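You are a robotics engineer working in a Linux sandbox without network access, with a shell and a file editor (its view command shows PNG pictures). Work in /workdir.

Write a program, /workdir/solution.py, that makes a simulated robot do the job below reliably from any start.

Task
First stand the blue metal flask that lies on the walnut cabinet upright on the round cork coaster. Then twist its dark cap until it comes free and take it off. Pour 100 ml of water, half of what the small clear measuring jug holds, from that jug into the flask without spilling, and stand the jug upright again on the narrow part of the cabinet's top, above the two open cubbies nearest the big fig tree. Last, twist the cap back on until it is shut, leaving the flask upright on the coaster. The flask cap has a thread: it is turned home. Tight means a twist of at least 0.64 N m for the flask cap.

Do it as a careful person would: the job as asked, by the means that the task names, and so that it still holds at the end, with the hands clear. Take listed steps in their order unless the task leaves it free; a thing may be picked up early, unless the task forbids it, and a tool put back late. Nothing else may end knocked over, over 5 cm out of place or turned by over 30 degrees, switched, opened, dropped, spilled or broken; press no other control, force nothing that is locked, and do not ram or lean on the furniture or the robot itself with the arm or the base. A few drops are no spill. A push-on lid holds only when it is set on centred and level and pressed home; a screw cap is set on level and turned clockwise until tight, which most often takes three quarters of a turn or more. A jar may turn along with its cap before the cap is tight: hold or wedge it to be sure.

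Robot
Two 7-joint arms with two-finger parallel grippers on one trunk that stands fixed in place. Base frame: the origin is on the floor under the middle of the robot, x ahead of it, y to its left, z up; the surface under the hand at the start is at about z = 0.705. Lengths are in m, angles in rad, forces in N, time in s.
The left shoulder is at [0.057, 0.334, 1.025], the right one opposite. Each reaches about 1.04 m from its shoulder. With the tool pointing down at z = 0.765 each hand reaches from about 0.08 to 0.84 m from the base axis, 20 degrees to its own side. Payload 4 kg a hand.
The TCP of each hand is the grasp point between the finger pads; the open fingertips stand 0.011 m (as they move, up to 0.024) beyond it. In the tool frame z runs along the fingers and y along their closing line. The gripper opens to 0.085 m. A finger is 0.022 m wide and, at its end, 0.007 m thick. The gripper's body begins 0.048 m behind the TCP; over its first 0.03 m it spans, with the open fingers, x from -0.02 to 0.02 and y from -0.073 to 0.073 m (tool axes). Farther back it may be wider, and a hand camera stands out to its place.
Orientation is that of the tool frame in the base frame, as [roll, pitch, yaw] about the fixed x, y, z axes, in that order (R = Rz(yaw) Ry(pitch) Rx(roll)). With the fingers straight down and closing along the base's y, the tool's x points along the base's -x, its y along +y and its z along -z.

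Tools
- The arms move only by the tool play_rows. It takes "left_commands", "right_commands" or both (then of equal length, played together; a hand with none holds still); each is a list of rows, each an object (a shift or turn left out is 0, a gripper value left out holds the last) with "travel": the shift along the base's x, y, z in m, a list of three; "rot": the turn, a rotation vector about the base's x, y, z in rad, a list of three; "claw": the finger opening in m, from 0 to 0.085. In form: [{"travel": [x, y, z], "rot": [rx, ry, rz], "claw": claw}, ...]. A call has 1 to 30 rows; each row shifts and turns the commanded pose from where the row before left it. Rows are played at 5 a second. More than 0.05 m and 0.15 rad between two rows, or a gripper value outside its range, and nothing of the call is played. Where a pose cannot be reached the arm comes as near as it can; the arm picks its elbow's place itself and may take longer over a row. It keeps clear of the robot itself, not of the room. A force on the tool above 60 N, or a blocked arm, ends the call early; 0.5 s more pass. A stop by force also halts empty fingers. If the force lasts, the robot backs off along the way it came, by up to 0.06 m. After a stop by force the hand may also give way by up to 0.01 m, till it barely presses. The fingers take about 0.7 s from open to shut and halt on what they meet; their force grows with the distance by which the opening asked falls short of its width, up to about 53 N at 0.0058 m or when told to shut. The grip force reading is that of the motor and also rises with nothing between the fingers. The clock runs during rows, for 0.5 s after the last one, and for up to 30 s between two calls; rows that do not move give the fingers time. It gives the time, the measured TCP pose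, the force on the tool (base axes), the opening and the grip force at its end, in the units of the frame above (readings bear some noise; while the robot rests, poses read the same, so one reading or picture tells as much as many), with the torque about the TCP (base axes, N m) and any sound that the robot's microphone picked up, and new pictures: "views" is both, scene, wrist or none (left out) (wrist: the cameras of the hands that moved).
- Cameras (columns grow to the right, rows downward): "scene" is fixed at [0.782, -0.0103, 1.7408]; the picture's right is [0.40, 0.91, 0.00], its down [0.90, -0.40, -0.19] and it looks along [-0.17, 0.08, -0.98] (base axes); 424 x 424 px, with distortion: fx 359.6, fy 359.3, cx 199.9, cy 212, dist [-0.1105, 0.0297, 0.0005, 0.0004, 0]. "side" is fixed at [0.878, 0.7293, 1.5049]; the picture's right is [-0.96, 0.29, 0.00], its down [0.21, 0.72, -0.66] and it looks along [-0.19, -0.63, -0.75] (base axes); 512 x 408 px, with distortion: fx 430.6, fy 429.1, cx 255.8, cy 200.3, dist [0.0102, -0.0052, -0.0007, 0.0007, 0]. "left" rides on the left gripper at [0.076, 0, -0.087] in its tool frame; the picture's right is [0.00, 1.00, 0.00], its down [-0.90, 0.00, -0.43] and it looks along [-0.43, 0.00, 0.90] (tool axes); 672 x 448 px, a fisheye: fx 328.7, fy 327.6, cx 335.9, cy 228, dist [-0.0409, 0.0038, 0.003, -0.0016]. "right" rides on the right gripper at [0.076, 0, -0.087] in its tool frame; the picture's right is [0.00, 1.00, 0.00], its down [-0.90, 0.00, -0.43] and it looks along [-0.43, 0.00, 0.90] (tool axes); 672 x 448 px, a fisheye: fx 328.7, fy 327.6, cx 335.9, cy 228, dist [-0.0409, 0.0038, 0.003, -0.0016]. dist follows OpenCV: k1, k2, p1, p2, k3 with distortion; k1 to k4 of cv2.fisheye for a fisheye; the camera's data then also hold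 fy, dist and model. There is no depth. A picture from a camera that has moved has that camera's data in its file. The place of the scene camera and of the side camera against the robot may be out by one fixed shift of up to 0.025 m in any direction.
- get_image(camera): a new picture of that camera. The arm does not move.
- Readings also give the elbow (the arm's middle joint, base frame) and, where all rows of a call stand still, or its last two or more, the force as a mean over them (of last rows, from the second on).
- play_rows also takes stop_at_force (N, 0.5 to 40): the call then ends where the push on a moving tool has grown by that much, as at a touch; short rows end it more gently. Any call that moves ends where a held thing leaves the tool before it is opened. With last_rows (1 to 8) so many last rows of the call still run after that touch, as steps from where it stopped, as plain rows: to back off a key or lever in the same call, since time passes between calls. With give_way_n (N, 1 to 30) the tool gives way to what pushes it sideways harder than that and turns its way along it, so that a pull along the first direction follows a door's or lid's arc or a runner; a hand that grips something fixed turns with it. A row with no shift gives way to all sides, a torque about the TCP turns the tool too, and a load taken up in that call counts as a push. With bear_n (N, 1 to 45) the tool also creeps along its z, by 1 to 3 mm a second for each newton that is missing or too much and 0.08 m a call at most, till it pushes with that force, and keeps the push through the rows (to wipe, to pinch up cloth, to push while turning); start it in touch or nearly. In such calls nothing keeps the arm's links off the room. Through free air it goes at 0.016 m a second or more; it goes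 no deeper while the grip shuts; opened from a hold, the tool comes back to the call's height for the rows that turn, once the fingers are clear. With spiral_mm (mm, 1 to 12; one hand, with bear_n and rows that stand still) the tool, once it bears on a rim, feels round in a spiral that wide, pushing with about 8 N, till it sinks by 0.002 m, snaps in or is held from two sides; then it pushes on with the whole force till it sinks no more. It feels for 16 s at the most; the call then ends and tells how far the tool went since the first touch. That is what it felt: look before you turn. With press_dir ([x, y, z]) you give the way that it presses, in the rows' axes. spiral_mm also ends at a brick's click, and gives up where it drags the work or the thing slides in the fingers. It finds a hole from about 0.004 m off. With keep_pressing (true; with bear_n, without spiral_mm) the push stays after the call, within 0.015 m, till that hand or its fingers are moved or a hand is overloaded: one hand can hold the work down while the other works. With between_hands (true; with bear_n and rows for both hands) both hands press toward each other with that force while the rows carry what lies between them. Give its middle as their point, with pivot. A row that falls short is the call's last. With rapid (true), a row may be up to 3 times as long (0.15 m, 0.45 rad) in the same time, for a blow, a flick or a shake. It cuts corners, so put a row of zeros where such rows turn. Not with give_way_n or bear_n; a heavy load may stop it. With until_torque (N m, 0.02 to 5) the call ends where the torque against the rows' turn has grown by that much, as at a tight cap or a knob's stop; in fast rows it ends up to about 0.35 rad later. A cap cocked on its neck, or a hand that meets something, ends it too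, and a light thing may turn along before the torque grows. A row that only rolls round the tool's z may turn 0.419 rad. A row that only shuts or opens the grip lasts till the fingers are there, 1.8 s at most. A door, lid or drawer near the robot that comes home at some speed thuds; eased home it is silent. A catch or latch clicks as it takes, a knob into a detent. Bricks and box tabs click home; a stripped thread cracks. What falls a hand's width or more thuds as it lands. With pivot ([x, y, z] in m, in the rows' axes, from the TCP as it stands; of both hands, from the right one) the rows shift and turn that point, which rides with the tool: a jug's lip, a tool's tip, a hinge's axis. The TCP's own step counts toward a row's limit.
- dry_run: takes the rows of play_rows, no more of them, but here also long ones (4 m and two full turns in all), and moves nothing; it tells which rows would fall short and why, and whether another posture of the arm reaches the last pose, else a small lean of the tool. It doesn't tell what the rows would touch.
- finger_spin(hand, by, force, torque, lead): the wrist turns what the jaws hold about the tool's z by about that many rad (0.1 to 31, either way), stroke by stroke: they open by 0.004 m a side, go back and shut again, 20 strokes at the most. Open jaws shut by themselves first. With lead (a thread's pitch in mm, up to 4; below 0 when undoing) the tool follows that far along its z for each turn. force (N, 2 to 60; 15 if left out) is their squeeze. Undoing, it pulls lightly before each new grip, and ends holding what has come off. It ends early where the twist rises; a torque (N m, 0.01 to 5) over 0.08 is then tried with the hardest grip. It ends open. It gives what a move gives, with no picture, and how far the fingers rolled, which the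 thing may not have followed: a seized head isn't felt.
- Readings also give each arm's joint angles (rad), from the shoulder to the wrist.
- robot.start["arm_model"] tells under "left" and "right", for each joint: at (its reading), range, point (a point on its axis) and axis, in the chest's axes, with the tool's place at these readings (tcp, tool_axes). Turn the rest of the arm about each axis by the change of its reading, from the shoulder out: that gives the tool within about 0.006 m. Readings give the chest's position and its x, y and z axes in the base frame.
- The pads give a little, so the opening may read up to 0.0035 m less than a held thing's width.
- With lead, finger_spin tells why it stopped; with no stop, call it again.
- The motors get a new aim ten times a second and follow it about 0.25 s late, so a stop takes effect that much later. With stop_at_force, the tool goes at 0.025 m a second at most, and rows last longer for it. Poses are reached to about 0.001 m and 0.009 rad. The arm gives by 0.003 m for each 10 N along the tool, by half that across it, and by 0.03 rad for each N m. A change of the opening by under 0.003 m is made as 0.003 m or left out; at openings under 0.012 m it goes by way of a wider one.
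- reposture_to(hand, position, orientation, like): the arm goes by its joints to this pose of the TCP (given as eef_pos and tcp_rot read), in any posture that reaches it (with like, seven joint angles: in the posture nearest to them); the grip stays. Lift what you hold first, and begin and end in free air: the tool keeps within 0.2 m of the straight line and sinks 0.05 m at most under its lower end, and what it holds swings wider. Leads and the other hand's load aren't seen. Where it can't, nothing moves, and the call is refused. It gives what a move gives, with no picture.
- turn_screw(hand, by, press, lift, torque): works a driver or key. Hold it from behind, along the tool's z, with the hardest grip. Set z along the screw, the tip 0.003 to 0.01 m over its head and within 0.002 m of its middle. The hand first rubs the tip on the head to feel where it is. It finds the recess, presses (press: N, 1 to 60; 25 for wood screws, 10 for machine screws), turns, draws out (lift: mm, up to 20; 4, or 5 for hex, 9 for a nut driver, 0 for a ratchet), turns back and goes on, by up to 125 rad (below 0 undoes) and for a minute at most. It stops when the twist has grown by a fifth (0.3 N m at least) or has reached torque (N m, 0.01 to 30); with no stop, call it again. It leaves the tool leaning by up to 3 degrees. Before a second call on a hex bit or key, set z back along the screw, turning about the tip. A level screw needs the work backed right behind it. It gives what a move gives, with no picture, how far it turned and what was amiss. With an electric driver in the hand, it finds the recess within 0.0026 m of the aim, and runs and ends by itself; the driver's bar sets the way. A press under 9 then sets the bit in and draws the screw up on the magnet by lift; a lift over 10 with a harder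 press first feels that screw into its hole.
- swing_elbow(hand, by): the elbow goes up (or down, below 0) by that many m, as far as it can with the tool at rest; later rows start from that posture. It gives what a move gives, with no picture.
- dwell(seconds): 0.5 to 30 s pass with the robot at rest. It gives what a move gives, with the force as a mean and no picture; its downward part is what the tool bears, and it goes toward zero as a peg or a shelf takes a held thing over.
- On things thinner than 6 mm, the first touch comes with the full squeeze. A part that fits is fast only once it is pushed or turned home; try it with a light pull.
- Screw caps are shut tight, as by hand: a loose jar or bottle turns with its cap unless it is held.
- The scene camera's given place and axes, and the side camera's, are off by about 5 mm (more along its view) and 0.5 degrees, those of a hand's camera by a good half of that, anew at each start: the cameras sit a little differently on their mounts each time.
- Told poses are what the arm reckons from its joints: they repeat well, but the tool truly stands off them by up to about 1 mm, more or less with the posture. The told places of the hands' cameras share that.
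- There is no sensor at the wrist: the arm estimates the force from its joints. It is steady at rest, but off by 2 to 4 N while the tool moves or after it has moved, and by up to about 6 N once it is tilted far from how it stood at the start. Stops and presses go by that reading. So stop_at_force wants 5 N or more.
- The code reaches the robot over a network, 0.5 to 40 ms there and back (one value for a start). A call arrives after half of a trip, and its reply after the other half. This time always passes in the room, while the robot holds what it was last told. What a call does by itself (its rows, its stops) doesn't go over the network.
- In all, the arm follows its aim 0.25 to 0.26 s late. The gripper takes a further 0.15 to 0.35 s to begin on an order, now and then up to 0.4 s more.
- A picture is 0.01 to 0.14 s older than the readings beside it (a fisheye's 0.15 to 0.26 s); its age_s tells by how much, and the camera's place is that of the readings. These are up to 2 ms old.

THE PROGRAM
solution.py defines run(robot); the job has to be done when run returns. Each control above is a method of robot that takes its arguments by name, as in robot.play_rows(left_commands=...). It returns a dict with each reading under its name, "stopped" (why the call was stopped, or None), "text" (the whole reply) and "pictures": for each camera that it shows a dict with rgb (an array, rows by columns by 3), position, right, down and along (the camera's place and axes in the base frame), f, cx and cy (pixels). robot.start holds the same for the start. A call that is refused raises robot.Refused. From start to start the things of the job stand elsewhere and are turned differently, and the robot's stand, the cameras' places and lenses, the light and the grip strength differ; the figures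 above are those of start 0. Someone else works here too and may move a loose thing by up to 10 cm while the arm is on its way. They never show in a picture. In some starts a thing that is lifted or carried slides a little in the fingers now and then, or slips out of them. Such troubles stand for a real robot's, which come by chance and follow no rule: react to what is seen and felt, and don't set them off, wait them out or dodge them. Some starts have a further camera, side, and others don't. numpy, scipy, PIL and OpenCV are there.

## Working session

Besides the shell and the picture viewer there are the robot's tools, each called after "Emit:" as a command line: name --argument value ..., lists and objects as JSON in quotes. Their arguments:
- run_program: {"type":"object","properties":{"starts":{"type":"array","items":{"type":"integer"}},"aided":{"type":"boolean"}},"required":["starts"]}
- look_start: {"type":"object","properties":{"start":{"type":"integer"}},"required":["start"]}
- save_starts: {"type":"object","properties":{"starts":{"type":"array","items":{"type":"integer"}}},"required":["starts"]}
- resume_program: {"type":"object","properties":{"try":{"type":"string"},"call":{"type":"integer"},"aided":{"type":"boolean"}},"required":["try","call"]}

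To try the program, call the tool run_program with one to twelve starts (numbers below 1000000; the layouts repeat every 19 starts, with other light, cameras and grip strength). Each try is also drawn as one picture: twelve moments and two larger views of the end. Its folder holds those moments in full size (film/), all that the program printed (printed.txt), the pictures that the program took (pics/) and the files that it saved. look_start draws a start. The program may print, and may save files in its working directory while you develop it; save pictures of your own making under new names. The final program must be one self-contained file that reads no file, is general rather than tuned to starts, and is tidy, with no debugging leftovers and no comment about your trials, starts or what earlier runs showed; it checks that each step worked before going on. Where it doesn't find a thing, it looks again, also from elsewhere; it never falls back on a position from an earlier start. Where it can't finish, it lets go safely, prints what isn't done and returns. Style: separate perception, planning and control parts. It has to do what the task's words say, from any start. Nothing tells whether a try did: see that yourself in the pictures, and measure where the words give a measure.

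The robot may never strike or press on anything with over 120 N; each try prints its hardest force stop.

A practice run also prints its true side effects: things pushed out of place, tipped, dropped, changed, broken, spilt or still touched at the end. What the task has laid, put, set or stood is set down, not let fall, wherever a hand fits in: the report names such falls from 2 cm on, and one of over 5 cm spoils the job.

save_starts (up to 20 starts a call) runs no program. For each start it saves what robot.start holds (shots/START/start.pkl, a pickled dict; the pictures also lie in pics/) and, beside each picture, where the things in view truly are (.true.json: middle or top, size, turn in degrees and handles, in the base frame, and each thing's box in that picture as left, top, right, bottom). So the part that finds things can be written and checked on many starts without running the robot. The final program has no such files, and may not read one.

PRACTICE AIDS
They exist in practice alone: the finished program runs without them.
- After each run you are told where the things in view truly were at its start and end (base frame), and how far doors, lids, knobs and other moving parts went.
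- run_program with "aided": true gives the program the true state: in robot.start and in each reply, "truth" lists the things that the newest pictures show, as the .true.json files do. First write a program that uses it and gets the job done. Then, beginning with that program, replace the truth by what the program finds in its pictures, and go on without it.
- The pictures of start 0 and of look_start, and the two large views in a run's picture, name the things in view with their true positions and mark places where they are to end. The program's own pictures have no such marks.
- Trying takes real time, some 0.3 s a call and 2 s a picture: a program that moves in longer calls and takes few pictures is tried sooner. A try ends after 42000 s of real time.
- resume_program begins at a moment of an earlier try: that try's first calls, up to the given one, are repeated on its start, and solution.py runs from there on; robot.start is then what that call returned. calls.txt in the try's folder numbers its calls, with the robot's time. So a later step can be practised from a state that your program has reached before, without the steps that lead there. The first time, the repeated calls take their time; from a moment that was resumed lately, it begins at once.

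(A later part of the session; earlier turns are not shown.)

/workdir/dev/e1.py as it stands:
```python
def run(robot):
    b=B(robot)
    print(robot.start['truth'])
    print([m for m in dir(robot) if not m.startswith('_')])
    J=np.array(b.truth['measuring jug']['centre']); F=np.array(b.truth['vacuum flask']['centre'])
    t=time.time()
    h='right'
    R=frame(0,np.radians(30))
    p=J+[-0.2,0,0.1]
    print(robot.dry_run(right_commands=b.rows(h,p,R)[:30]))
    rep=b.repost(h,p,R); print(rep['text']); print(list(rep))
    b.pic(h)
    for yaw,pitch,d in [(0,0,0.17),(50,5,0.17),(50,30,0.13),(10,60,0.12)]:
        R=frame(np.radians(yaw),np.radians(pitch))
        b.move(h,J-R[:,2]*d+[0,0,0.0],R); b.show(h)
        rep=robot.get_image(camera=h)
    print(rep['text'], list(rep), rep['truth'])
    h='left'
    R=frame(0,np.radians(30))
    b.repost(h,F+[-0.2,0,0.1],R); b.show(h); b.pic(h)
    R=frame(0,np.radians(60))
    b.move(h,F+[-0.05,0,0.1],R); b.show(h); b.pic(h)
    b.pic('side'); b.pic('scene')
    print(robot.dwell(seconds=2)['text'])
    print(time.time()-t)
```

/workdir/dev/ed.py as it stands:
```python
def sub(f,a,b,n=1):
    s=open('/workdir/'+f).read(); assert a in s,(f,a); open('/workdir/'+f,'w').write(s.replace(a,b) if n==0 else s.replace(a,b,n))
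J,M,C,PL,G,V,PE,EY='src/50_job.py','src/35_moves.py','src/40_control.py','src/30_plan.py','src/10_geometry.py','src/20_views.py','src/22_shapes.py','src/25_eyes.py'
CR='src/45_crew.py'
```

```bash
cd /workdir && cat src/10_geometry* src/22_shapes* | sed -n 1,430p
```

```text
# ----------------------------------------------------------------------------------------------
# Measures of the things (m) and geometry
# ----------------------------------------------------------------------------------------------

HANDS = ("left", "right")
UP = np.array([0.0, 0.0, 1.0])
TOP_Z = 0.705
FULL_OPEN = 0.085

COASTER_R, COASTER_H = 0.050, 0.006
FLASK_R, FLASK_H = 0.033, 0.2215
SHOULDER_H, MOUTH_H, NECK_R, BORE_R = 0.1795, 0.2022, 0.0272, 0.0233
CAP_H = 0.041

# Jug frame: origin in the middle of its foot, x toward the spout, z up.
JUG_H, JUG_FLOOR, JUG_FOOT_R, JUG_RIM_R = 0.145, 0.0038, 0.0497, 0.0583
JUG_FLARE = (JUG_RIM_R - JUG_FOOT_R) / JUG_H
JUG_LIP = np.array([0.072, 0.0, JUG_H])
SPILL_X, HANDLE_X, HANDLE_SLANT = 0.061, -0.095, 0.036

rad = np.radians
POUR_READY, POUR_STEEPEST = rad(55), rad(82)

# The hand's camera in the tool frame.
CAMERA_AT, CAMERA_DIP = np.array([0.0763, 0.0, -0.0866]), rad(25.5)
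CAMERA_ALONG = np.array([-np.sin(CAMERA_DIP), 0.0, np.cos(CAMERA_DIP)])
CAMERA_MOUNT = np.vstack([np.column_stack([(0, 1, 0), np.cross(CAMERA_ALONG, (0, 1, 0)), CAMERA_ALONG, CAMERA_AT]),
                          (0, 0, 0, 1)])


def other(hand):
    return HANDS[1 - HANDS.index(hand)]


def unit(v):
    return np.asarray(v, float) / np.linalg.norm(v, axis=-1, keepdims=True)


def level(yaw):
    """Horizontal unit vector with this bearing."""
    return np.array([np.cos(yaw), np.sin(yaw), 0.0])


def bearing(v):
    return float(np.arctan2(v[1], v[0]))


def wrap(angle):
    return (angle + np.pi) % (2 * np.pi) - np.pi


def turn(x=0.0, y=0.0, z=0.0):
    return Rotation.from_rotvec([x, y, z]).as_matrix()


def pose(p=(0.0, 0.0, 0.0), R=np.eye(3)):
    T = np.eye(4)
    T[:3, :3], T[:3, 3] = R, p
    return T


def inverse(T):
    return pose(-T[:3, :3].T @ T[:3, 3], T[:3, :3].T)


def apply(T, points):
    """Points (n, 3) or one point under one pose or a stack of poses."""
    points = np.asarray(points, float)
    moved = points @ np.swapaxes(T[..., :3, :3], -1, -2)
    return moved + (T[..., :3, 3] if points.ndim == 1 else T[..., None, :3, 3])


def shifted(T, shift):
    return pose(T[:3, 3] + shift, T[:3, :3])


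def backed(T, distance):
    """A tool pose drawn back along its fingers."""
    return shifted(T, -distance * T[:3, 2])


def facing(yaw, pitch, roll=0.0):
    """Tool axes with the fingers at this bearing and dip; without roll the camera is on top."""
    return turn(z=yaw) @ turn(y=pitch) @ np.array([[0.0, 0, 1], [0, -1, 0], [1, 0, 0]]) @ turn(z=roll)


def rotation_between(A, B):
    return Rotation.from_matrix(B[:3, :3] @ A[:3, :3].T).as_rotvec()


def gap(A, B):
    """Distance and angle between two poses."""
    return np.linalg.norm(B[:3, 3] - A[:3, 3]), np.linalg.norm(rotation_between(A, B))


def differs(A, B, distance, angle):
    return max(np.divide(gap(A, B), (distance, angle))) > 1


def between(A, B, parts):
    parts = np.asarray(parts, float)[:, None]
    out = np.tile(np.eye(4), (len(parts), 1, 1))
    out[:, :3, :3] = Rotation.from_rotvec(parts * rotation_between(A, B)).as_matrix() @ A[:3, :3]
    out[:, :3, 3] = A[:3, 3] + parts * (B[:3, 3] - A[:3, 3])
    return out


def densify(keys, step, swing):
    """Poses through the keys, the first included, no further apart than step and swing."""
    out = [keys[0][None]]
    for A, B in zip(keys, keys[1:]):
        distance, angle = gap(A, B)
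        n = max(1, int(np.ceil(max(distance / step, angle / swing))))
        out.append(between(A, B, np.arange(1, n + 1) / n))
    return np.concatenate(out)


def sweep(A, B, long_way=False):
    """Keys from A to B on which the fingers swing the short way while the tool rolls about them."""
    axis = np.cross(A[:3, 2], B[:3, 2])
    swing = axis / max(np.linalg.norm(axis), 1e-9) * np.arctan2(np.linalg.norm(axis), A[:3, 2] @ B[:3, 2])
    roll = bearing((turn(*swing) @ A[:3, :3]).T @ B[:3, 0])
    roll -= long_way * np.copysign(2 * np.pi, roll)
    return [pose(A[:3, 3] + f * (B[:3, 3] - A[:3, 3]), turn(*f * swing) @ A[:3, :3] @ turn(z=f * roll))
            for f in np.linspace(0, 1, 7)]


def standing(foot, yaw=0.0):
    return pose(foot, turn(z=yaw))


def at_height(T, z):
    return shifted(T, (z - T[2, 3]) * UP)


def lean(T):
    return float(np.arccos(np.clip(T[2, 2], -1, 1)))


def lies(T):
    return lean(T) > rad(45)


def ring(radius, z, angles):
    angles = np.asarray(angles, float)
    return np.stack([radius * np.cos(angles), radius * np.sin(angles), z + 0 * angles], -1)


def around(n):
    return np.arange(n) * 2 * np.pi / n


def fractions(n):
    return (np.arange(n) + 0.5) / n


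def span(a, b):
    """Distance between two points as seen from above."""
    return np.linalg.norm((a - b)[..., :2], axis=-1)


def jug_radius(z):
    return JUG_FOOT_R + JUG_FLARE * z


def inner_radius(z):
    return jug_radius(z) - 0.0019


def volume_to(height):
    """Water (ml) in the upright jug when it stands this high."""
    low, high = inner_radius(JUG_FLOOR), inner_radius(height)
    return 1e6 * np.pi * (height - JUG_FLOOR) * (low ** 2 + low * high + high ** 2) / 3


def volume_kept(tilt):
    """The most water (ml) that the jug keeps at this tilt: what lies below the level of its spout."""
    z = JUG_FLOOR + (JUG_H - JUG_FLOOR) * fractions(200)
    shore = np.clip((SPILL_X - (JUG_H - z) / np.tan(tilt)) / inner_radius(z), -1, 1)
    sections = inner_radius(z) ** 2 * (np.arccos(shore) - shore * np.sqrt(1 - shore ** 2))
    return 1e6 * sections.mean() * (JUG_H - JUG_FLOOR)


def height_of(volume):
    heights = np.linspace(JUG_FLOOR, JUG_H, 50)
    return float(np.interp(volume, volume_to(heights), heights))


def tilt_keeping(volume):
    tilts = np.linspace(POUR_STEEPEST, POUR_READY, 50)
    return float(np.interp(volume, [volume_kept(tilt) for tilt in tilts], tilts))


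class Cabinet:
    """The L-shaped top: origin in the middle of its narrow part, back toward the wall, left along the wall."""

    HALF_DEPTH, HALF_LENGTH, WING_DEPTH, WING_USED = 0.188, 0.331, 0.79, 0.52

    def __init__(self, frame):
        self.frame, self.origin, self.back, self.left = frame, frame[:3, 3], frame[:3, 0], frame[:3, 1]
        plant, cloth = self.point(-0.03, -0.88), self.point(0.01, -0.60)
        # Posts to keep off: the corner with the plant, the cloth before it, and the robot's own mast.
        self.clutter = np.array([(*plant[:2], 0.23, TOP_Z + 0.5), (*cloth[:2], 0.11, TOP_Z + 0.055),
                                 (-0.03, 0.0, 0.07, 2.0)])

    def point(self, back, left):
        return self.origin + np.multiply.outer(back, self.back) + np.multiply.outer(left, self.left)

    def margin(self, points, narrow_only=False):
        """How far points lie inside the outline of the top's part that is in use."""
        u, v = (points - self.origin) @ self.back, (points - self.origin) @ self.left
        end = self.HALF_LENGTH + (0 if narrow_only else self.WING_USED)
        strip = np.minimum(self.HALF_DEPTH - np.abs(u), np.minimum(self.HALF_LENGTH - v, v + end))
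        if narrow_only:
            return strip
        wing = np.min([self.HALF_DEPTH - u, u - self.HALF_DEPTH + self.WING_DEPTH, -self.HALF_LENGTH - v, v + end], 0)
        return np.maximum(strip, wing)

    def spots(self, margin, narrow_only=False, step=0.05):
        grid = self.point(*np.meshgrid(np.arange(-0.6, 0.2, step), np.arange(-0.85, 0.35, step))).reshape(-1, 3)
        return grid[self.margin(grid, narrow_only) >= margin]


class World:
    """Where the things are. A thing that is in a hand, or left out of a plan, is None."""

    def __init__(self, cabinet):
        self.cabinet = cabinet
        self.coaster = self.flask = self.cap = self.jug = None
        self.capped = True

    @property
    def seat(self):
        """The middle of the coaster's upper face."""
        return self.coaster[:3, 3]

    def but(self, **changes):
        changed = copy.copy(self)
        changed.__dict__.update(changes)
        return changed
# ----------------------------------------------------------------------------------------------
# Perception: colours, and the edges that each thing shows to eyes (n, 3) in its own frame
# ----------------------------------------------------------------------------------------------

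def shares(rgb):
    """Each colour's share of the brightness: red, green, blue."""
    return np.moveaxis((rgb + 3) / (rgb.sum(-1, keepdims=True) + 9), -1, 0)


def is_blue(rgb):
    red, green, blue = shares(rgb)
    return (blue - red > 0.10) & (blue > green)


def is_warm(rgb):
    red, green, blue = shares(rgb)
    return (red - blue > 0.025) & (red > green - 0.01)


def is_cork(rgb):
    red, _, blue = shares(rgb)
    return is_warm(rgb) & (red - blue > 0.08)


def is_dark(rgb):
    return ~is_cork(rgb) & (rgb.max(-1) < 80)


def is_pale(rgb):
    return np.ptp(shares(rgb), axis=0) < 0.10


def bluer(inside, outside):
    return contrast(inside, outside) * np.clip(0.2 + (shares(inside)[2] - shares(outside)[2]) / 0.05, 0, 1)


def warmer(inside, outside):
    (r0, _, b0), (r1, _, b1) = shares(inside), shares(outside)
    return contrast(inside, outside) * np.clip((r0 - b0 - r1 + b1) / 0.05, 0, 1)


def brighter(inside, outside):
    return np.maximum(rise(inside, outside).mean(-1), 0) / 0.3


def darker(inside, outside):
    return np.maximum(-rise(inside, outside).min(-1), 0) / 0.3


def cork(inside, outside):
    return np.maximum(rise(inside, outside)[..., 0], 0) / 0.4 * is_warm(inside)


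def hazier(inside, outside):
    """Clear plastic and water lift the weakest colour of what lies behind them."""
    weakest = (rgb.min(-1, keepdims=True) for rgb in (inside, outside))
    return np.maximum(rise(*weakest)[..., 0], 0) / 0.12


def clearer(inside, outside):
    return hazier(outside, inside)


def straight(cue, corners, spacing, across):
    """Edges from corner to corner; their outer side lies to the right when seen against across."""
    corners = np.array(corners, float)
    for a, b in zip(corners, corners[1:]):
        n = max(3, int(np.linalg.norm(b - a) / spacing))
        yield Edge(cue, a + np.outer(fractions(n), b - a), b - a, np.cross(b - a, across))


class Cone:
    """An upright round body as seen from eyes: its two flanks, and the near and far arcs of its cross sections."""

    def __init__(self, eyes, foot_radius, flare=0.0):
        self.radius, self.flare = foot_radius, flare
        x, y, self.height = eyes.T[..., None]
        self.toward, self.away = np.arctan2(y, x), np.hypot(x, y)
        self.grazing = (foot_radius + flare * self.height) / self.away

    def flanks(self, cue, low, high, n):
        z = low + (high - low) * fractions(n)
        for side in (1, -1):
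            out = ring(1, 0, self.toward + side * np.arccos(np.clip(self.grazing, -1, 1)) + 0 * z)
            yield Edge(cue, (self.radius + self.flare * z)[:, None] * out + z[:, None] * UP, UP + self.flare * out, out,
                       np.abs(self.grazing) < 0.95)

    def arc(self, cue, z, n, far=False, end=0, radius=None, visible=True):
        """With end = 1 or -1 the arc bounds the body above or below; else its outer side is away from the axis."""
        angles = self.toward + around(n)
        out = ring(1, 0, angles)
        return Edge(cue, ring(radius or self.radius + self.flare * z, z, angles), np.cross(UP, out),
                    end * UP + 0.05 * out if end else out, visible & ((np.cos(around(n)) < self.grazing) == far))


# One half of the open gripper as its camera sees it, in mm in the tool frame.
FINGER_LINES = [[(10.9, 0.6, -50.2), (11.2, 7.8, -48.5), (11.2, 14.9, -48.5)],
                [(17.0, 21.1, -58.3), (16.4, 30.1, -47.7)], [(-10.8, 42.6, -23.4), (-10.4, 42.6, 10.9)],
                [(-11.2, 42.7, 10.9), (6.0, 42.1, 10.8)], [(10.1, 42.6, 9.5), (10.1, 49.7, 10.2)],
                [(7.2, 56.0, 0.3), (7.2, 56.1, -21.7)], [(7.0, 62.9, -31.2), (7.4, 68.6, -32.9)],
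                [(11.9, 74.2, -40.5), (11.8, 71.6, -61.3)], [(11.5, 43.8, 7.6), (11.6, 43.8, -24.4)]]


def finger_edges(eyes):
    for line, side in itertools.product(FINGER_LINES, (1, -1)):
        yield from straight(contrast, np.array(line) * [1e-3, side * 1e-3, 1e-3], 0.002, (side, 0, 0))


def cabinet_edges(eyes):
    """In the frame whose x points to the wall and whose y runs left along it."""
    d, l = Cabinet.HALF_DEPTH, Cabinet.HALF_LENGTH
    for edge in straight(warmer, [(d, -l - 0.2, 0), (d, l, 0), (-d, l, 0), (-d, -l, 0), (-d - 0.3, -l, 0)], 0.012, UP):
        edge.visible = (eyes - edge.points[0]) @ unit(edge.out[0])[:, None] < 0.01
        yield edge


def coaster_edges(eyes):
    """The origin is the middle of its upper face."""
    cone = Cone(eyes, COASTER_R - 0.0003)
    yield cone.arc(cork, 0.0, 72, far=True)
    yield cone.arc(cork, -0.0014, 72)


def cap_edges(eyes, base=0.0):
    cone, top = Cone(eyes, FLASK_R - 0.0006), base + CAP_H - 0.0003
    above = cone.height > top + 0.08 * cone.away
    yield from cone.flanks(bluer, base + 0.003, top - 0.003, 6)
    yield cone.arc(darker, top, 48, far=True, end=1, visible=above)
    yield cone.arc(darker, top - 0.0023, 48, visible=above)
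    yield cone.arc(contrast, top, 24, end=1, visible=~above)
    if not base:
        yield cone.arc(bluer, 0.0, 32, end=-1)


def flask_edges(eyes, capped, on_side):
    """On its side it shows the bright ring round its foot, which tells its ends apart."""
    cone = Cone(eyes, FLASK_R - 0.0003)
    if on_side:
        yield cone.arc(brighter, 0.0, 48, end=-1, radius=FLASK_R - 0.002)
    yield from cone.flanks(bluer, 0.012, SHOULDER_H - 0.003, 24)
    yield cone.arc(bluer, 0.0093, 32, end=-1, visible=cone.height > 0)
    yield cone.arc(darker, 0.0093, 32, end=-1, visible=cone.height <= 0)
    if capped:
        yield from cap_edges(eyes, FLASK_H - CAP_H)
    else:
        above = cone.height > MOUTH_H + 0.03
        yield cone.arc(bluer, SHOULDER_H, 36, end=1)
        yield cone.arc(brighter, MOUTH_H, 28, far=True, end=1, radius=NECK_R, visible=above)
        for far in (False, True):
            yield cone.arc(darker, MOUTH_H, 28, far, radius=BORE_R, visible=above)


def rim_edge():
    """The jug's rim: a circle drawn out to a rounded spout."""
    radius, spout, angles = JUG_RIM_R + 0.002, 0.012, np.linspace(0, 2 * np.pi, 721)
    middle = JUG_LIP[0] + 0.001 - spout
    hull = np.where(middle * np.cos(angles)[:, None] + spout > radius,
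                    ring(spout, JUG_H, angles) + [middle, 0, 0], ring(radius, JUG_H, angles))
    lengths = np.cumsum([0, *np.linalg.norm(np.diff(hull, axis=0), axis=1)])
    *points, outward = (np.interp(fractions(64) * lengths[-1], lengths, column) for column in (*hull.T, angles))
    return Edge(hazier, np.stack(points, -1), ring(1, 0, outward + np.pi / 2), ring(1, 0, outward))


def handle_edges(eyes):
    """The two sides of the jug's handle, a bent bar of oval section."""
    bend = np.linspace(0.2, np.pi / 2, 5)
    path = np.concatenate([np.linspace((-0.064, 0, 0.134), (-0.076, 0, 0.134), 3),
                           np.stack([-0.0785 - 0.0175 * np.sin(bend), 0 * bend, 0.1165 + 0.0175 * np.cos(bend)], 1),
                           np.linspace((-0.096, 0, 0.108), (-0.0934, 0, 0.036), 12)])
    along = unit(np.gradient(path, axis=0))
    half_axes = np.stack([0.004 * np.cross(along, [0, 1, 0]), 0 * along + [0, 0.0112, 0]])
    out = unit(np.cross(along, eyes[:, None] - path))
    offset = np.einsum("enk,knj->enj", unit(np.einsum("enj,knj->enk", out, half_axes)), half_axes)
    return [Edge(hazier, path + side * offset, along, side * out) for side in (1, -1)]


def jug_edges(eyes, water, up):
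    """water: the height of its surface on the jug's axis; up: the vertical in the jug's frame."""
    wall = Cone(eyes, JUG_FOOT_R, JUG_FLARE)
    yield rim_edge()
    yield from handle_edges(eyes)
    yield from wall.flanks(hazier, 0.01, JUG_H - 0.025, 14)
    yield wall.arc(hazier, JUG_FLOOR, 40, end=-1, radius=inner_radius(JUG_FLOOR), visible=wall.height > 0)
    in_sight = (up[:, 2:] > 0.95) & (wall.height > 0.06)
    through_wall = in_sight & (wall.height < 0.03 + 1.2 * wall.away)
    for far, cue, visible in ((True, hazier, in_sight), (False, clearer, through_wall)):
        edge = wall.arc(cue, water[:, None], 44, far, radius=inner_radius(water.mean()), visible=visible)
        edge.points = edge.points - (edge.points[..., :2] @ (up[:, :2] / np.maximum(up[:, 2:], 0.9))[..., None]) * UP
        yield edge
```

```bash
cd /workdir && for s in 95 90 86; do echo == $s; grep -n -B3 -A1 "left the tool\|slipped" runs/024_start$s/log.txt | sed 's/ q\[[^]]*\]//' | cut -c1-330 | head -40; done
```

```text
== 95
99-  look35 track cap left ok 0.68 n48 lean 0.1 slide [0, -1, 2] a0.0 ERR [0, -1, 1] dt-0.9 (5.1s)
100-  #90 t188.5 play l n2 [0.6805, 0.0151, 0.9651] o0.0660 F[-2.4, 1.0, -1.1] M[0.01, -0.35, 0.12] | lag[0, -1, 0] HELD cap d[0, 1, 0] dt0 | cap[0.68, 0.014, 0.962] y-17 t1
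101-  #91 t190.0 play l n5 [0.6492, 0.1104, 0.966] o0.0660 F[-2.0, 0.7, 1.8] M[0.2, -0.09, 0.05] | lag[0, 0, 1] HELD cap d[0, 1, 0] dt0 | cap[0.649, 0.109, 0.963] y-17 t1
102:  #92 t192.1 play l n11 [0.7197, 0.2474, 0.874] o0.0512 F[-1.6, 0.8, -0.2] M[-0.14, -0.19, 0.2] STOP stopped in row 8 (left hand): the held thing left the tool; the commanded pose is now the measured one | lag[-37, -70, 45] HELD cap d[-57, 25, 128] dt169 | cap[0.711, 0.222, 0.731] y67 t171
103:Trouble: the left hand was stopped in row 8 (left hand): the held thing left the tool; the commanded pose is now the measured one.
104-  #93 t193.6 play l n5 [0.72, 0.2474, 0.9142] o0.0000 F[0.0, 0.6, -0.4] M[0.03, -0.05, -0.21] | lag[0, 0, 0] HELD cap d[-84, 9, 166] dt178 | cap[0.719, 0.238, 0.725] y108 t180
--
565-  look213 track cap left ok 0.67 n47 lean 2.2 slide [1, 0, -1] a0.0 ERR [-9, -1, 12] dt-177.8 (4.5s)
566-  #609 t1038.3 play l n3 [0.7699, 0.3363, 0.8675] o0.0653 F[-3.3, 0.3, 0.5] M[0.05, -0.11, 0.22] | lag[1, 0, 1] HELD cap d[9, 1, -13] dt177 | cap[0.769, 0.336, 0.866] y147 t178
567-  look214 track cap left ok 0.70 n46 lean 2.1 slide [-1, 0, 2] a2.3 ERR [-9, 0, 14] dt-175.9 (5.1s)
568:  #612 t1042.5 play l n9 [0.769, 0.3359, 0.7785] o0.0446 F[-3.0, -0.1, -0.8] M[0.12, -0.29, 0.16] STOP stopped in row 9 (left hand): the held thing left the tool; the commanded pose is now the measured one | lag[0, -1, -1] HELD cap d[-54, -19, -10] dt179 | cap[0.752, 0.374, 0.725] y127 t180
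569:Trouble: the left hand was stopped in row 9 (left hand): the held thing left the tool; the commanded pose is now the measured one.
570-  #613 t1044.0 play l n5 [0.7691, 0.336, 0.8189] o0.0000 F[-2.4, 0.4, -1.5] M[-0.03, -0.27, 0.11] | lag[0, 0, 0] HELD cap d[-85, -18, 16] dt179 |
--
733-  #789 t1329.2 play l n1 [0.735, 0.3796, 0.7277] o0.0657 F[-2.1, -0.7, 0.6] M[-0.07, -0.1, 0.41] | lag[0, 1, 1] cap[0.735, 0.378, 0.726] y127 t180
734-  #790 t1331.1 play l n7 [0.7348, 0.3794, 0.827] o0.0657 F[-4.0, -0.6, -0.6] M[0.36, -0.39, 0.34] | lag[0, 0, 0] HELD cap d[0, 1, 1] dt179 | cap[0.735, 0.378, 0.825] y127 t180
735-  look281 track cap left ok 0.75 n48 lean 2.3 slide [-9, 0, 14] a2.3 ERR [-10, -1, 13] dt-177.7 (4.1s)
736:  #793 t1334.6 play l n5 [0.7351, 0.3797, 0.867] o0.0076 F[-3.5, -0.6, -0.8] M[0.18, -0.2, 0.35] STOP stopped in row 5 (left hand): the held thing left the tool; the commanded pose is now the measured one | lag[0, 1, 0] HELD cap d[-97, -5, 79] dt177 | cap[0.75, 0.375, 0.725] y145 t180
737-  #794 t1336.3 play l n1 [0.7352, 0.3798, 0.867] o0.0851 F[-3.8, -0.6, -1.3] M[0.15, -0.35, 0.54] | lag[0, 0, 0] flask[0.677, 0.016, 0.812] y-98 t0
== 90
92-  look35 track cap left ok 0.67 n48 lean 0.0 slide [1, 0, 2] a0.0 ERR [1, 0, 1] dt-1.0 (4.3s)
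93-  #84 t178.0 play l n2 [0.7515, 0.0016, 0.9642] o0.0659 F[2.6, -2.1, 0.6] M[0.4, 0.12, -0.05] | lag[0, 0, -1] HELD cap d[-1, 0, 0] dt0 | cap[0.752, 0.001, 0.961] y-17 t1
94-  #85 t179.5 play l n5 [0.7176, 0.096, 0.9648] o0.0659 F[3.1, -1.8, -0.3] M[0.31, 0.34, -0.19] | lag[0, 1, 0] HELD cap d[0, 0, 0] dt0 | cap[0.718, 0.095, 0.962] y-17 t1
95:  #86 t182.6 play l n11 [0.758, 0.3186, 0.8278] o0.0508 F[2.8, -2.3, 2.0] M[0.23, 0.26, 0.12] STOP stopped in row 11 (left hand): the held thing left the tool; the commanded pose is now the measured one | lag[0, 0, -1] HELD cap d[-55, -58, 69] dt89 | cap[0.778, 0.375, 0.738] y-32 t90
96:Trouble: the left hand was stopped in row 11 (left hand): the held thing left the tool; the commanded pose is now the measured one.
97-  #87 t184.1 play l n5 [0.7584, 0.3187, 0.868] o0.0000 F[0.8, -1.4, -0.2] M[-0.04, -0.03, 0.1] | lag[0, 0, 0] HELD cap d[-76, -58, 103] dt89 |
== 86
159-  look35 track cap left ok 0.70 n65 lean 0.4 slide [-1, 0, 1] a0.0 ERR [0, -1, 0] dt-0.6 (4.4s)
160-  #151 t273.1 play l n2 [0.9531, -0.0025, 0.9647] o0.0656 F[1.0, -0.4, -2.2] M[-0.09, -0.07, 0.14] | lag[0, 0, 0] HELD cap d[-1, 1, 0] dt0 | cap[0.953, -0.003, 0.961] y-18 t1
161-  #152 t274.8 play l n5 [0.8688, 0.0523, 0.9645] o0.0656 F[1.3, -0.9, -2.1] M[0.07, -0.23, 0.3] | lag[-1, 0, -1] HELD cap d[0, 0, 0] dt0 | flask[0.953, -0.003, 0.813] y-93 t1 cap[0.869, 0.052, 0.961] y-18 t1
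162:  #153 t278.2 play l n13 [0.7576, 0.3166, 0.8278] o0.0381 F[-0.4, -1.2, -1.0] M[-0.04, -0.21, 0.25] STOP stopped in row 13 (left hand): the held thing left the tool; the commanded pose is now the measured one | lag[-2, 0, -1] HELD cap d[-111, -2, 5] dt0 | flask[0.952, -0.003, 0.813] y-93 t1 cap[0.716, 0.345, 0.726] y-12 t1
163:Trouble: the left hand was stopped in row 13 (left hand): the held thing left the tool; the commanded pose is now the measured one.
164-  #154 t279.7 play l n5 [0.7573, 0.3173, 0.8683] o0.0000 F[0.0, -1.5, -1.3] M[0.16, -0.15, 0.36] | lag[0, 1, 0] HELD cap d[-146, -2, 26] dt0 | flask[0.953, -0.003, 0.813] y-93 t1 cap[0.716, 0.345, 0.725] y-7 t0
```

```bash
cd /workdir && cp -r src src_bak12 && cat dev/pl.py && cat dev/t_flip.py && cat /tmp/e1.py; cat tile.py; ls runs/024_start95 | head -30
```

```text
"""loads the program's parts for offline work"""
import sys,glob,os; sys.path.insert(0,'/workdir/dev')
for f in sorted(glob.glob('/workdir/src/[0-9]*.py')): exec(compile(open(f).read(),f,'exec'))
from starts import tool,shots
from data import shot
from looks import load,all_looks
from sheet import sheet
import time,pickle
np.set_printoptions(precision=4,suppress=True,linewidth=220)
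def told(p): return pose(p['position'],Rotation.from_matrix(np.array([p['right'],p['down'],p['along']]).T).as_matrix())
def unproject(v,uv):
    uv=np.asarray(uv,float); xy=(uv-v.centre)/v.focal; rd=np.linalg.norm(xy,axis=-1); th=rd.copy()
    for _ in range(15): th=rd/np.polyval([*v.dist[::-1],1],th**2)
    return np.concatenate([xy*(np.sin(th)/rd)[...,None],np.cos(th)[...,None]],-1)@v.place[:3,:3].T
def draw(view,shape,T,k=1,box=None,img=None,col=(255,255,0),ticks=False):
    o=Outline(view,shape,T[None]); 
    im=cv2.resize(np.clip(view.rgb,0,255).astype(np.uint8),None,fx=k,fy=k,interpolation=cv2.INTER_CUBIC) if img is None else img
    r=np.tanh(o.responses(np.array([-.5,0,.5]),1.5)[0].max(-1))
    for p,n,s,q in zip(o.pixels[0],o.normals[0],o.shown[0],r):
        if not np.isfinite(p).all(): continue
        c=tuple(int(x) for x in np.rint((p+.5)*k-.5))
        cv2.circle(im,c,0 if k<2 else 1,(col if q>0.5 else (255,0,0)) if s else (0,0,255),-1)
        if ticks: cv2.line(im,c,tuple(int(x) for x in c+n*5),(255,0,255))
    if box:
        P=o.pixels[0]*k; c=(P.min(0)+P.max(0))/2; x0,y0=np.clip(c-np.array(box)/2,0,np.maximum(np.array(im.shape[1::-1])-box,0)).astype(int); im=im[y0:y0+box[1],x0:x0+box[0]]
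    return im
MOUNT=pose(CAMERA_AT,np.column_stack([[0,1,0],np.cross(CAMERA_ALONG,[0,1,0]),CAMERA_ALONG]))
import functools
def mount_of(p):
    f=Fit([View(p,MOUNT)],lambda x:(finger_edges,nudged(np.eye(4),x,MOUNT)),[.002,.002,.0035]+[.004]*3)
    return inverse(f.pose)@MOUNT
@functools.cache
def mounts(run):
    d=load(run+'/look000.pkl'); return {h:mount_of(d['pics'][h]) for h in HANDS}
def hview(f,h,d=None):
    d=d or load(f); return View(d['pics'][h],d['arms'][h]['pose']@mounts(os.path.dirname(f))[h])
_src=open('/workdir/dev/aided.py').read(); exec(_src[_src.index('NAMES='):_src.index('class Spy')]); exec(_src[_src.index('def true_pose'):_src.index('class Eyes')])
def ortho(v,T,ex,ey,o,w,h,res,gain=2.2,step=0.01):
    a=np.arange(w[0],w[1],res); b=np.arange(h[1],h[0],-res)
    P=np.asarray(o,float)+a[None,:,None]*np.asarray(ex)+b[:,None,None]*np.asarray(ey)
    im=np.clip(v.colours(v.project(P@T[:3,:3].T+T[:3,3]))*gain,0,255).astype(np.uint8).copy()
    for x in np.arange(np.ceil(w[0]/step)*step,w[1],step):
        i=int(round((x-w[0])/res))
        if round(x*1000)%20==0: cv2.putText(im,'%d'%round(x*1000),(i-10,im.shape[0]-4),0,0.35,(255,255,0))
        for y in np.arange(np.ceil(h[0]/step)*step,h[1],step):
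            j=int(round((h[1]-y)/res)); cv2.circle(im,(i,j),0,(255,255,0),-1)
            if x<w[0]+step: cv2.putText(im,'%d'%round(y*1000),(2,j+3),0,0.35,(255,255,0))
    return im
class Replay:
    """eyes, arms and world as they were at a logged look"""
    def __init__(s,run,k):
        s.d=d=load('%s/look%03d.pkl'%(run,k)); d0=load(run+'/look000.pkl'); s.start=dict(d0['start'],pictures=d0['pics']); s.arms={}
        s.arms.update({h:Arm(s,h,s.arms) for h in HANDS}); s.eyes=e=Eyes.__new__(Eyes); e.robot,e.arms,e.water,e.scene,e.mounts,e.taken_at=s,s.arms,d['water'],d['scene'],d['mounts'],0
        e.pictures=dict(d['pics']) if k else d0['pics']; s.T=d['truth']; s.cam=d['hand']
        for h,a in s.arms.items():
            x=d['arms'][h]; a.pose,a.q,a.opening=x['pose'],x['q'],x['opening']; a.grip=x['grip'] and Grip(x['grip'][0],x['grip'][1],0.08,0.06)
        if d['world']: s.world=World(Cabinet(standing(d['world']['cabinet'][0],bearing(d['world']['cabinet'][1])))); s.world.__dict__.update({k:v for k,v in d['world'].items() if k!='cabinet'})
def job_at(run,k,n=None):
    """a Job in the state of look k, with the arms as they were after call n"""
    import re
    r=Replay(run,k); j=Job.__new__(Job); j.arms,j.eyes,j.world=r.arms,r.eyes,r.world
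    f=run+'/log.txt' if os.path.exists(run+'/log.txt') else run+'/printed.txt'
    for m in re.finditer(r'#(\d+) t\S+ \w+ (\w) n.*? o([\d.]+) .*? q(\[.*?\])',open(f).read()):
        if n and int(m[1])<=n:
            a=j.arms['left' if m[2]=='l' else 'right']; a.q=np.array(eval(m[4])); a.pose=a.chain.forward(a.q[None])[0][0]; a.opening=float(m[3])
    for a in j.arms.values(): a.aim=a.pose
    return j
exec(open('/workdir/dev/pl.py').read())
run='runs/023_start42'; ims=[]
for k in (56,57,120,126,145):
    r=Replay(run,k); T=r.T['flask cap']; print(k,r.cam,T)
    v=r.eyes.views([r.cam],r.world,'cap')[0]
    c=v.project(np.array([T['centre']]))[0]; x,y=c.astype(int); w=80 if r.cam!='scene' else 30
    im=np.pad(np.clip(v.rgb*1.8,0,255).astype(np.uint8),((400,400),(400,400),(0,0)))[y-w+400:y+w+400,x-w+400:x+w+400]
    if im.size: ims.append(cv2.resize(im,(320,320),interpolation=cv2.INTER_CUBIC))
from PIL import Image; Image.fromarray(np.hstack(ims)).save('v/flip.png')
exec(open('/workdir/dev/ed.py').read())
SH=PE
sub(G,'CAP_H = 0.041\n','CAP_H, CAP_BORE_R = 0.041, 0.0285\n')
sub(G,'''def lies(T):
    return lean(T) > rad(45)
''','''def lies(T):
    return rad(45) < lean(T) < rad(135)


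def upturned(T):
    return T is not None and lean(T) >= rad(135)
''')
sub(SH,'''    return ~is_cork(rgb) & (rgb.max(-1) < 80)
''','''    return is_blue(rgb) | ~is_cork(rgb) & (rgb.max(-1) < 80)
''')
sub(SH,'def is_dark(rgb)','def is_dark_or_blue(rgb)')
sub(SH,'''def warmer(inside, outside):''','''def blue_inside(inside, outside):
    return bluer(inside, outside) * is_blue(inside)


def blue_outside(inside, outside):
    return darker(inside, outside) * is_blue(outside)


def warmer(inside, outside):''')
sub(SH,'''def cap_edges(eyes, base=0.0):
    cone, top = Cone(eyes, FLASK_R - 0.0006), base + CAP_H - 0.0003
    above = cone.height > top + 0.08 * cone.away
''','''def cap_edges(eyes, base=0.0):
    """Its top is black; its open end is a blue ring."""
    cone, top = Cone(eyes, FLASK_R - 0.0006), base + CAP_H - 0.0003
    above, below = cone.height > top + 0.08 * cone.away, cone.height < -0.3 * cone.away
''')
sub(SH,'''        yield cone.arc(bluer, 0.0, 32, end=-1)
''','''        yield cone.arc(bluer, 0.0, 32, end=-1, visible=~below)
        yield cone.arc(blue_inside, 0.0, 48, far=True, end=-1, visible=below)
        yield cone.arc(blue_outside, 0.0, 48, radius=CAP_BORE_R, visible=below)
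''')
sub(EY,'''def settled(thing, place, world):
    """A measured pose, brought to rest on the top."""
''','''def turned_over(cap):
    return cap @ pose(CAP_H * UP, turn(x=np.pi))


def settled(thing, place, world):
    """A measured pose, brought to rest on the top."""
    if upturned(place):
        return turned_over(at_height(pose(place[:3, 3]), TOP_Z))
''')
sub(EY,'''        x, y, radius, _ = world.cabinet.clutter.T
        spots = spots[(np.hypot(spots[:, :1] - x, spots[:, 1:2] - y) > radius).all(1)]
''','''        x, y, radius, _ = (posts_of(world.but(cap=None)) + (0, 0, 0.02, 0) if thing == "cap" else world.cabinet.clutter).T
        spots = spots[(np.hypot(spots[:, :1] - x, spots[:, 1:2] - y) > radius).all(1)]
''')
sub(EY,'"cap": (is_dark, CAP_H)','"cap": (is_dark_or_blue, CAP_H)')
sub(EY,'''            return [pose(spot + (thing == "coaster") * COASTER_H * UP) for spot in spots[coloured(test, *probes)]]
''','''            places = [pose(spot + (thing == "coaster") * COASTER_H * UP) for spot in spots[coloured(test, *probes)]]
            return places + [turned_over(place) for place in places if thing == "cap"]
''')
sub(EY,'range(-4, 5), range(-6, 7), range(-8, 9)','range(-4, 5), range(-10, 6), range(-8, 9)')
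import sys, cv2, numpy as np
# tile.py out ncol scale files...
out=sys.argv[1]; ncol=int(sys.argv[2]); sc=float(sys.argv[3]); ims=[]
for f in sys.argv[4:]:
    im=cv2.imread(f); im=(255*(im/255.)**0.7).astype(np.uint8); im=cv2.resize(im,None,fx=sc,fy=sc,interpolation=cv2.INTER_AREA if sc<1 else cv2.INTER_CUBIC)
    p=f.split('/'); cv2.putText(im,(p[1] if len(p)>2 else '')+' '+p[-1][:-4],(5,14),0,0.45,(0,255,255),1); ims.append(im)
H=max(i.shape[0] for i in ims);W=max(i.shape[1] for i in ims)
ims=[cv2.copyMakeBorder(i,0,H-i.shape[0],0,W-i.shape[1],0) for i in ims]
while len(ims)%ncol: ims.append(ims[0]*0)
cv2.imwrite(out,np.vstack([np.hstack(ims[i:i+ncol]) for i in range(0,len(ims),ncol)]))
calls.txt
film
film.png
log.txt
look000.pkl
look001.pkl
look002.pkl
look003.pkl
look004.pkl
look005.pkl
look006.pkl
look007.pkl
look008.pkl
look009.pkl
look010.pkl
look011.pkl
look012.pkl
look013.pkl
look014.pkl
look015.pkl
look016.pkl
look017.pkl
look018.pkl
look019.pkl
look020.pkl
look021.pkl
look022.pkl
look023.pkl
look024.pkl
look025.pkl
```

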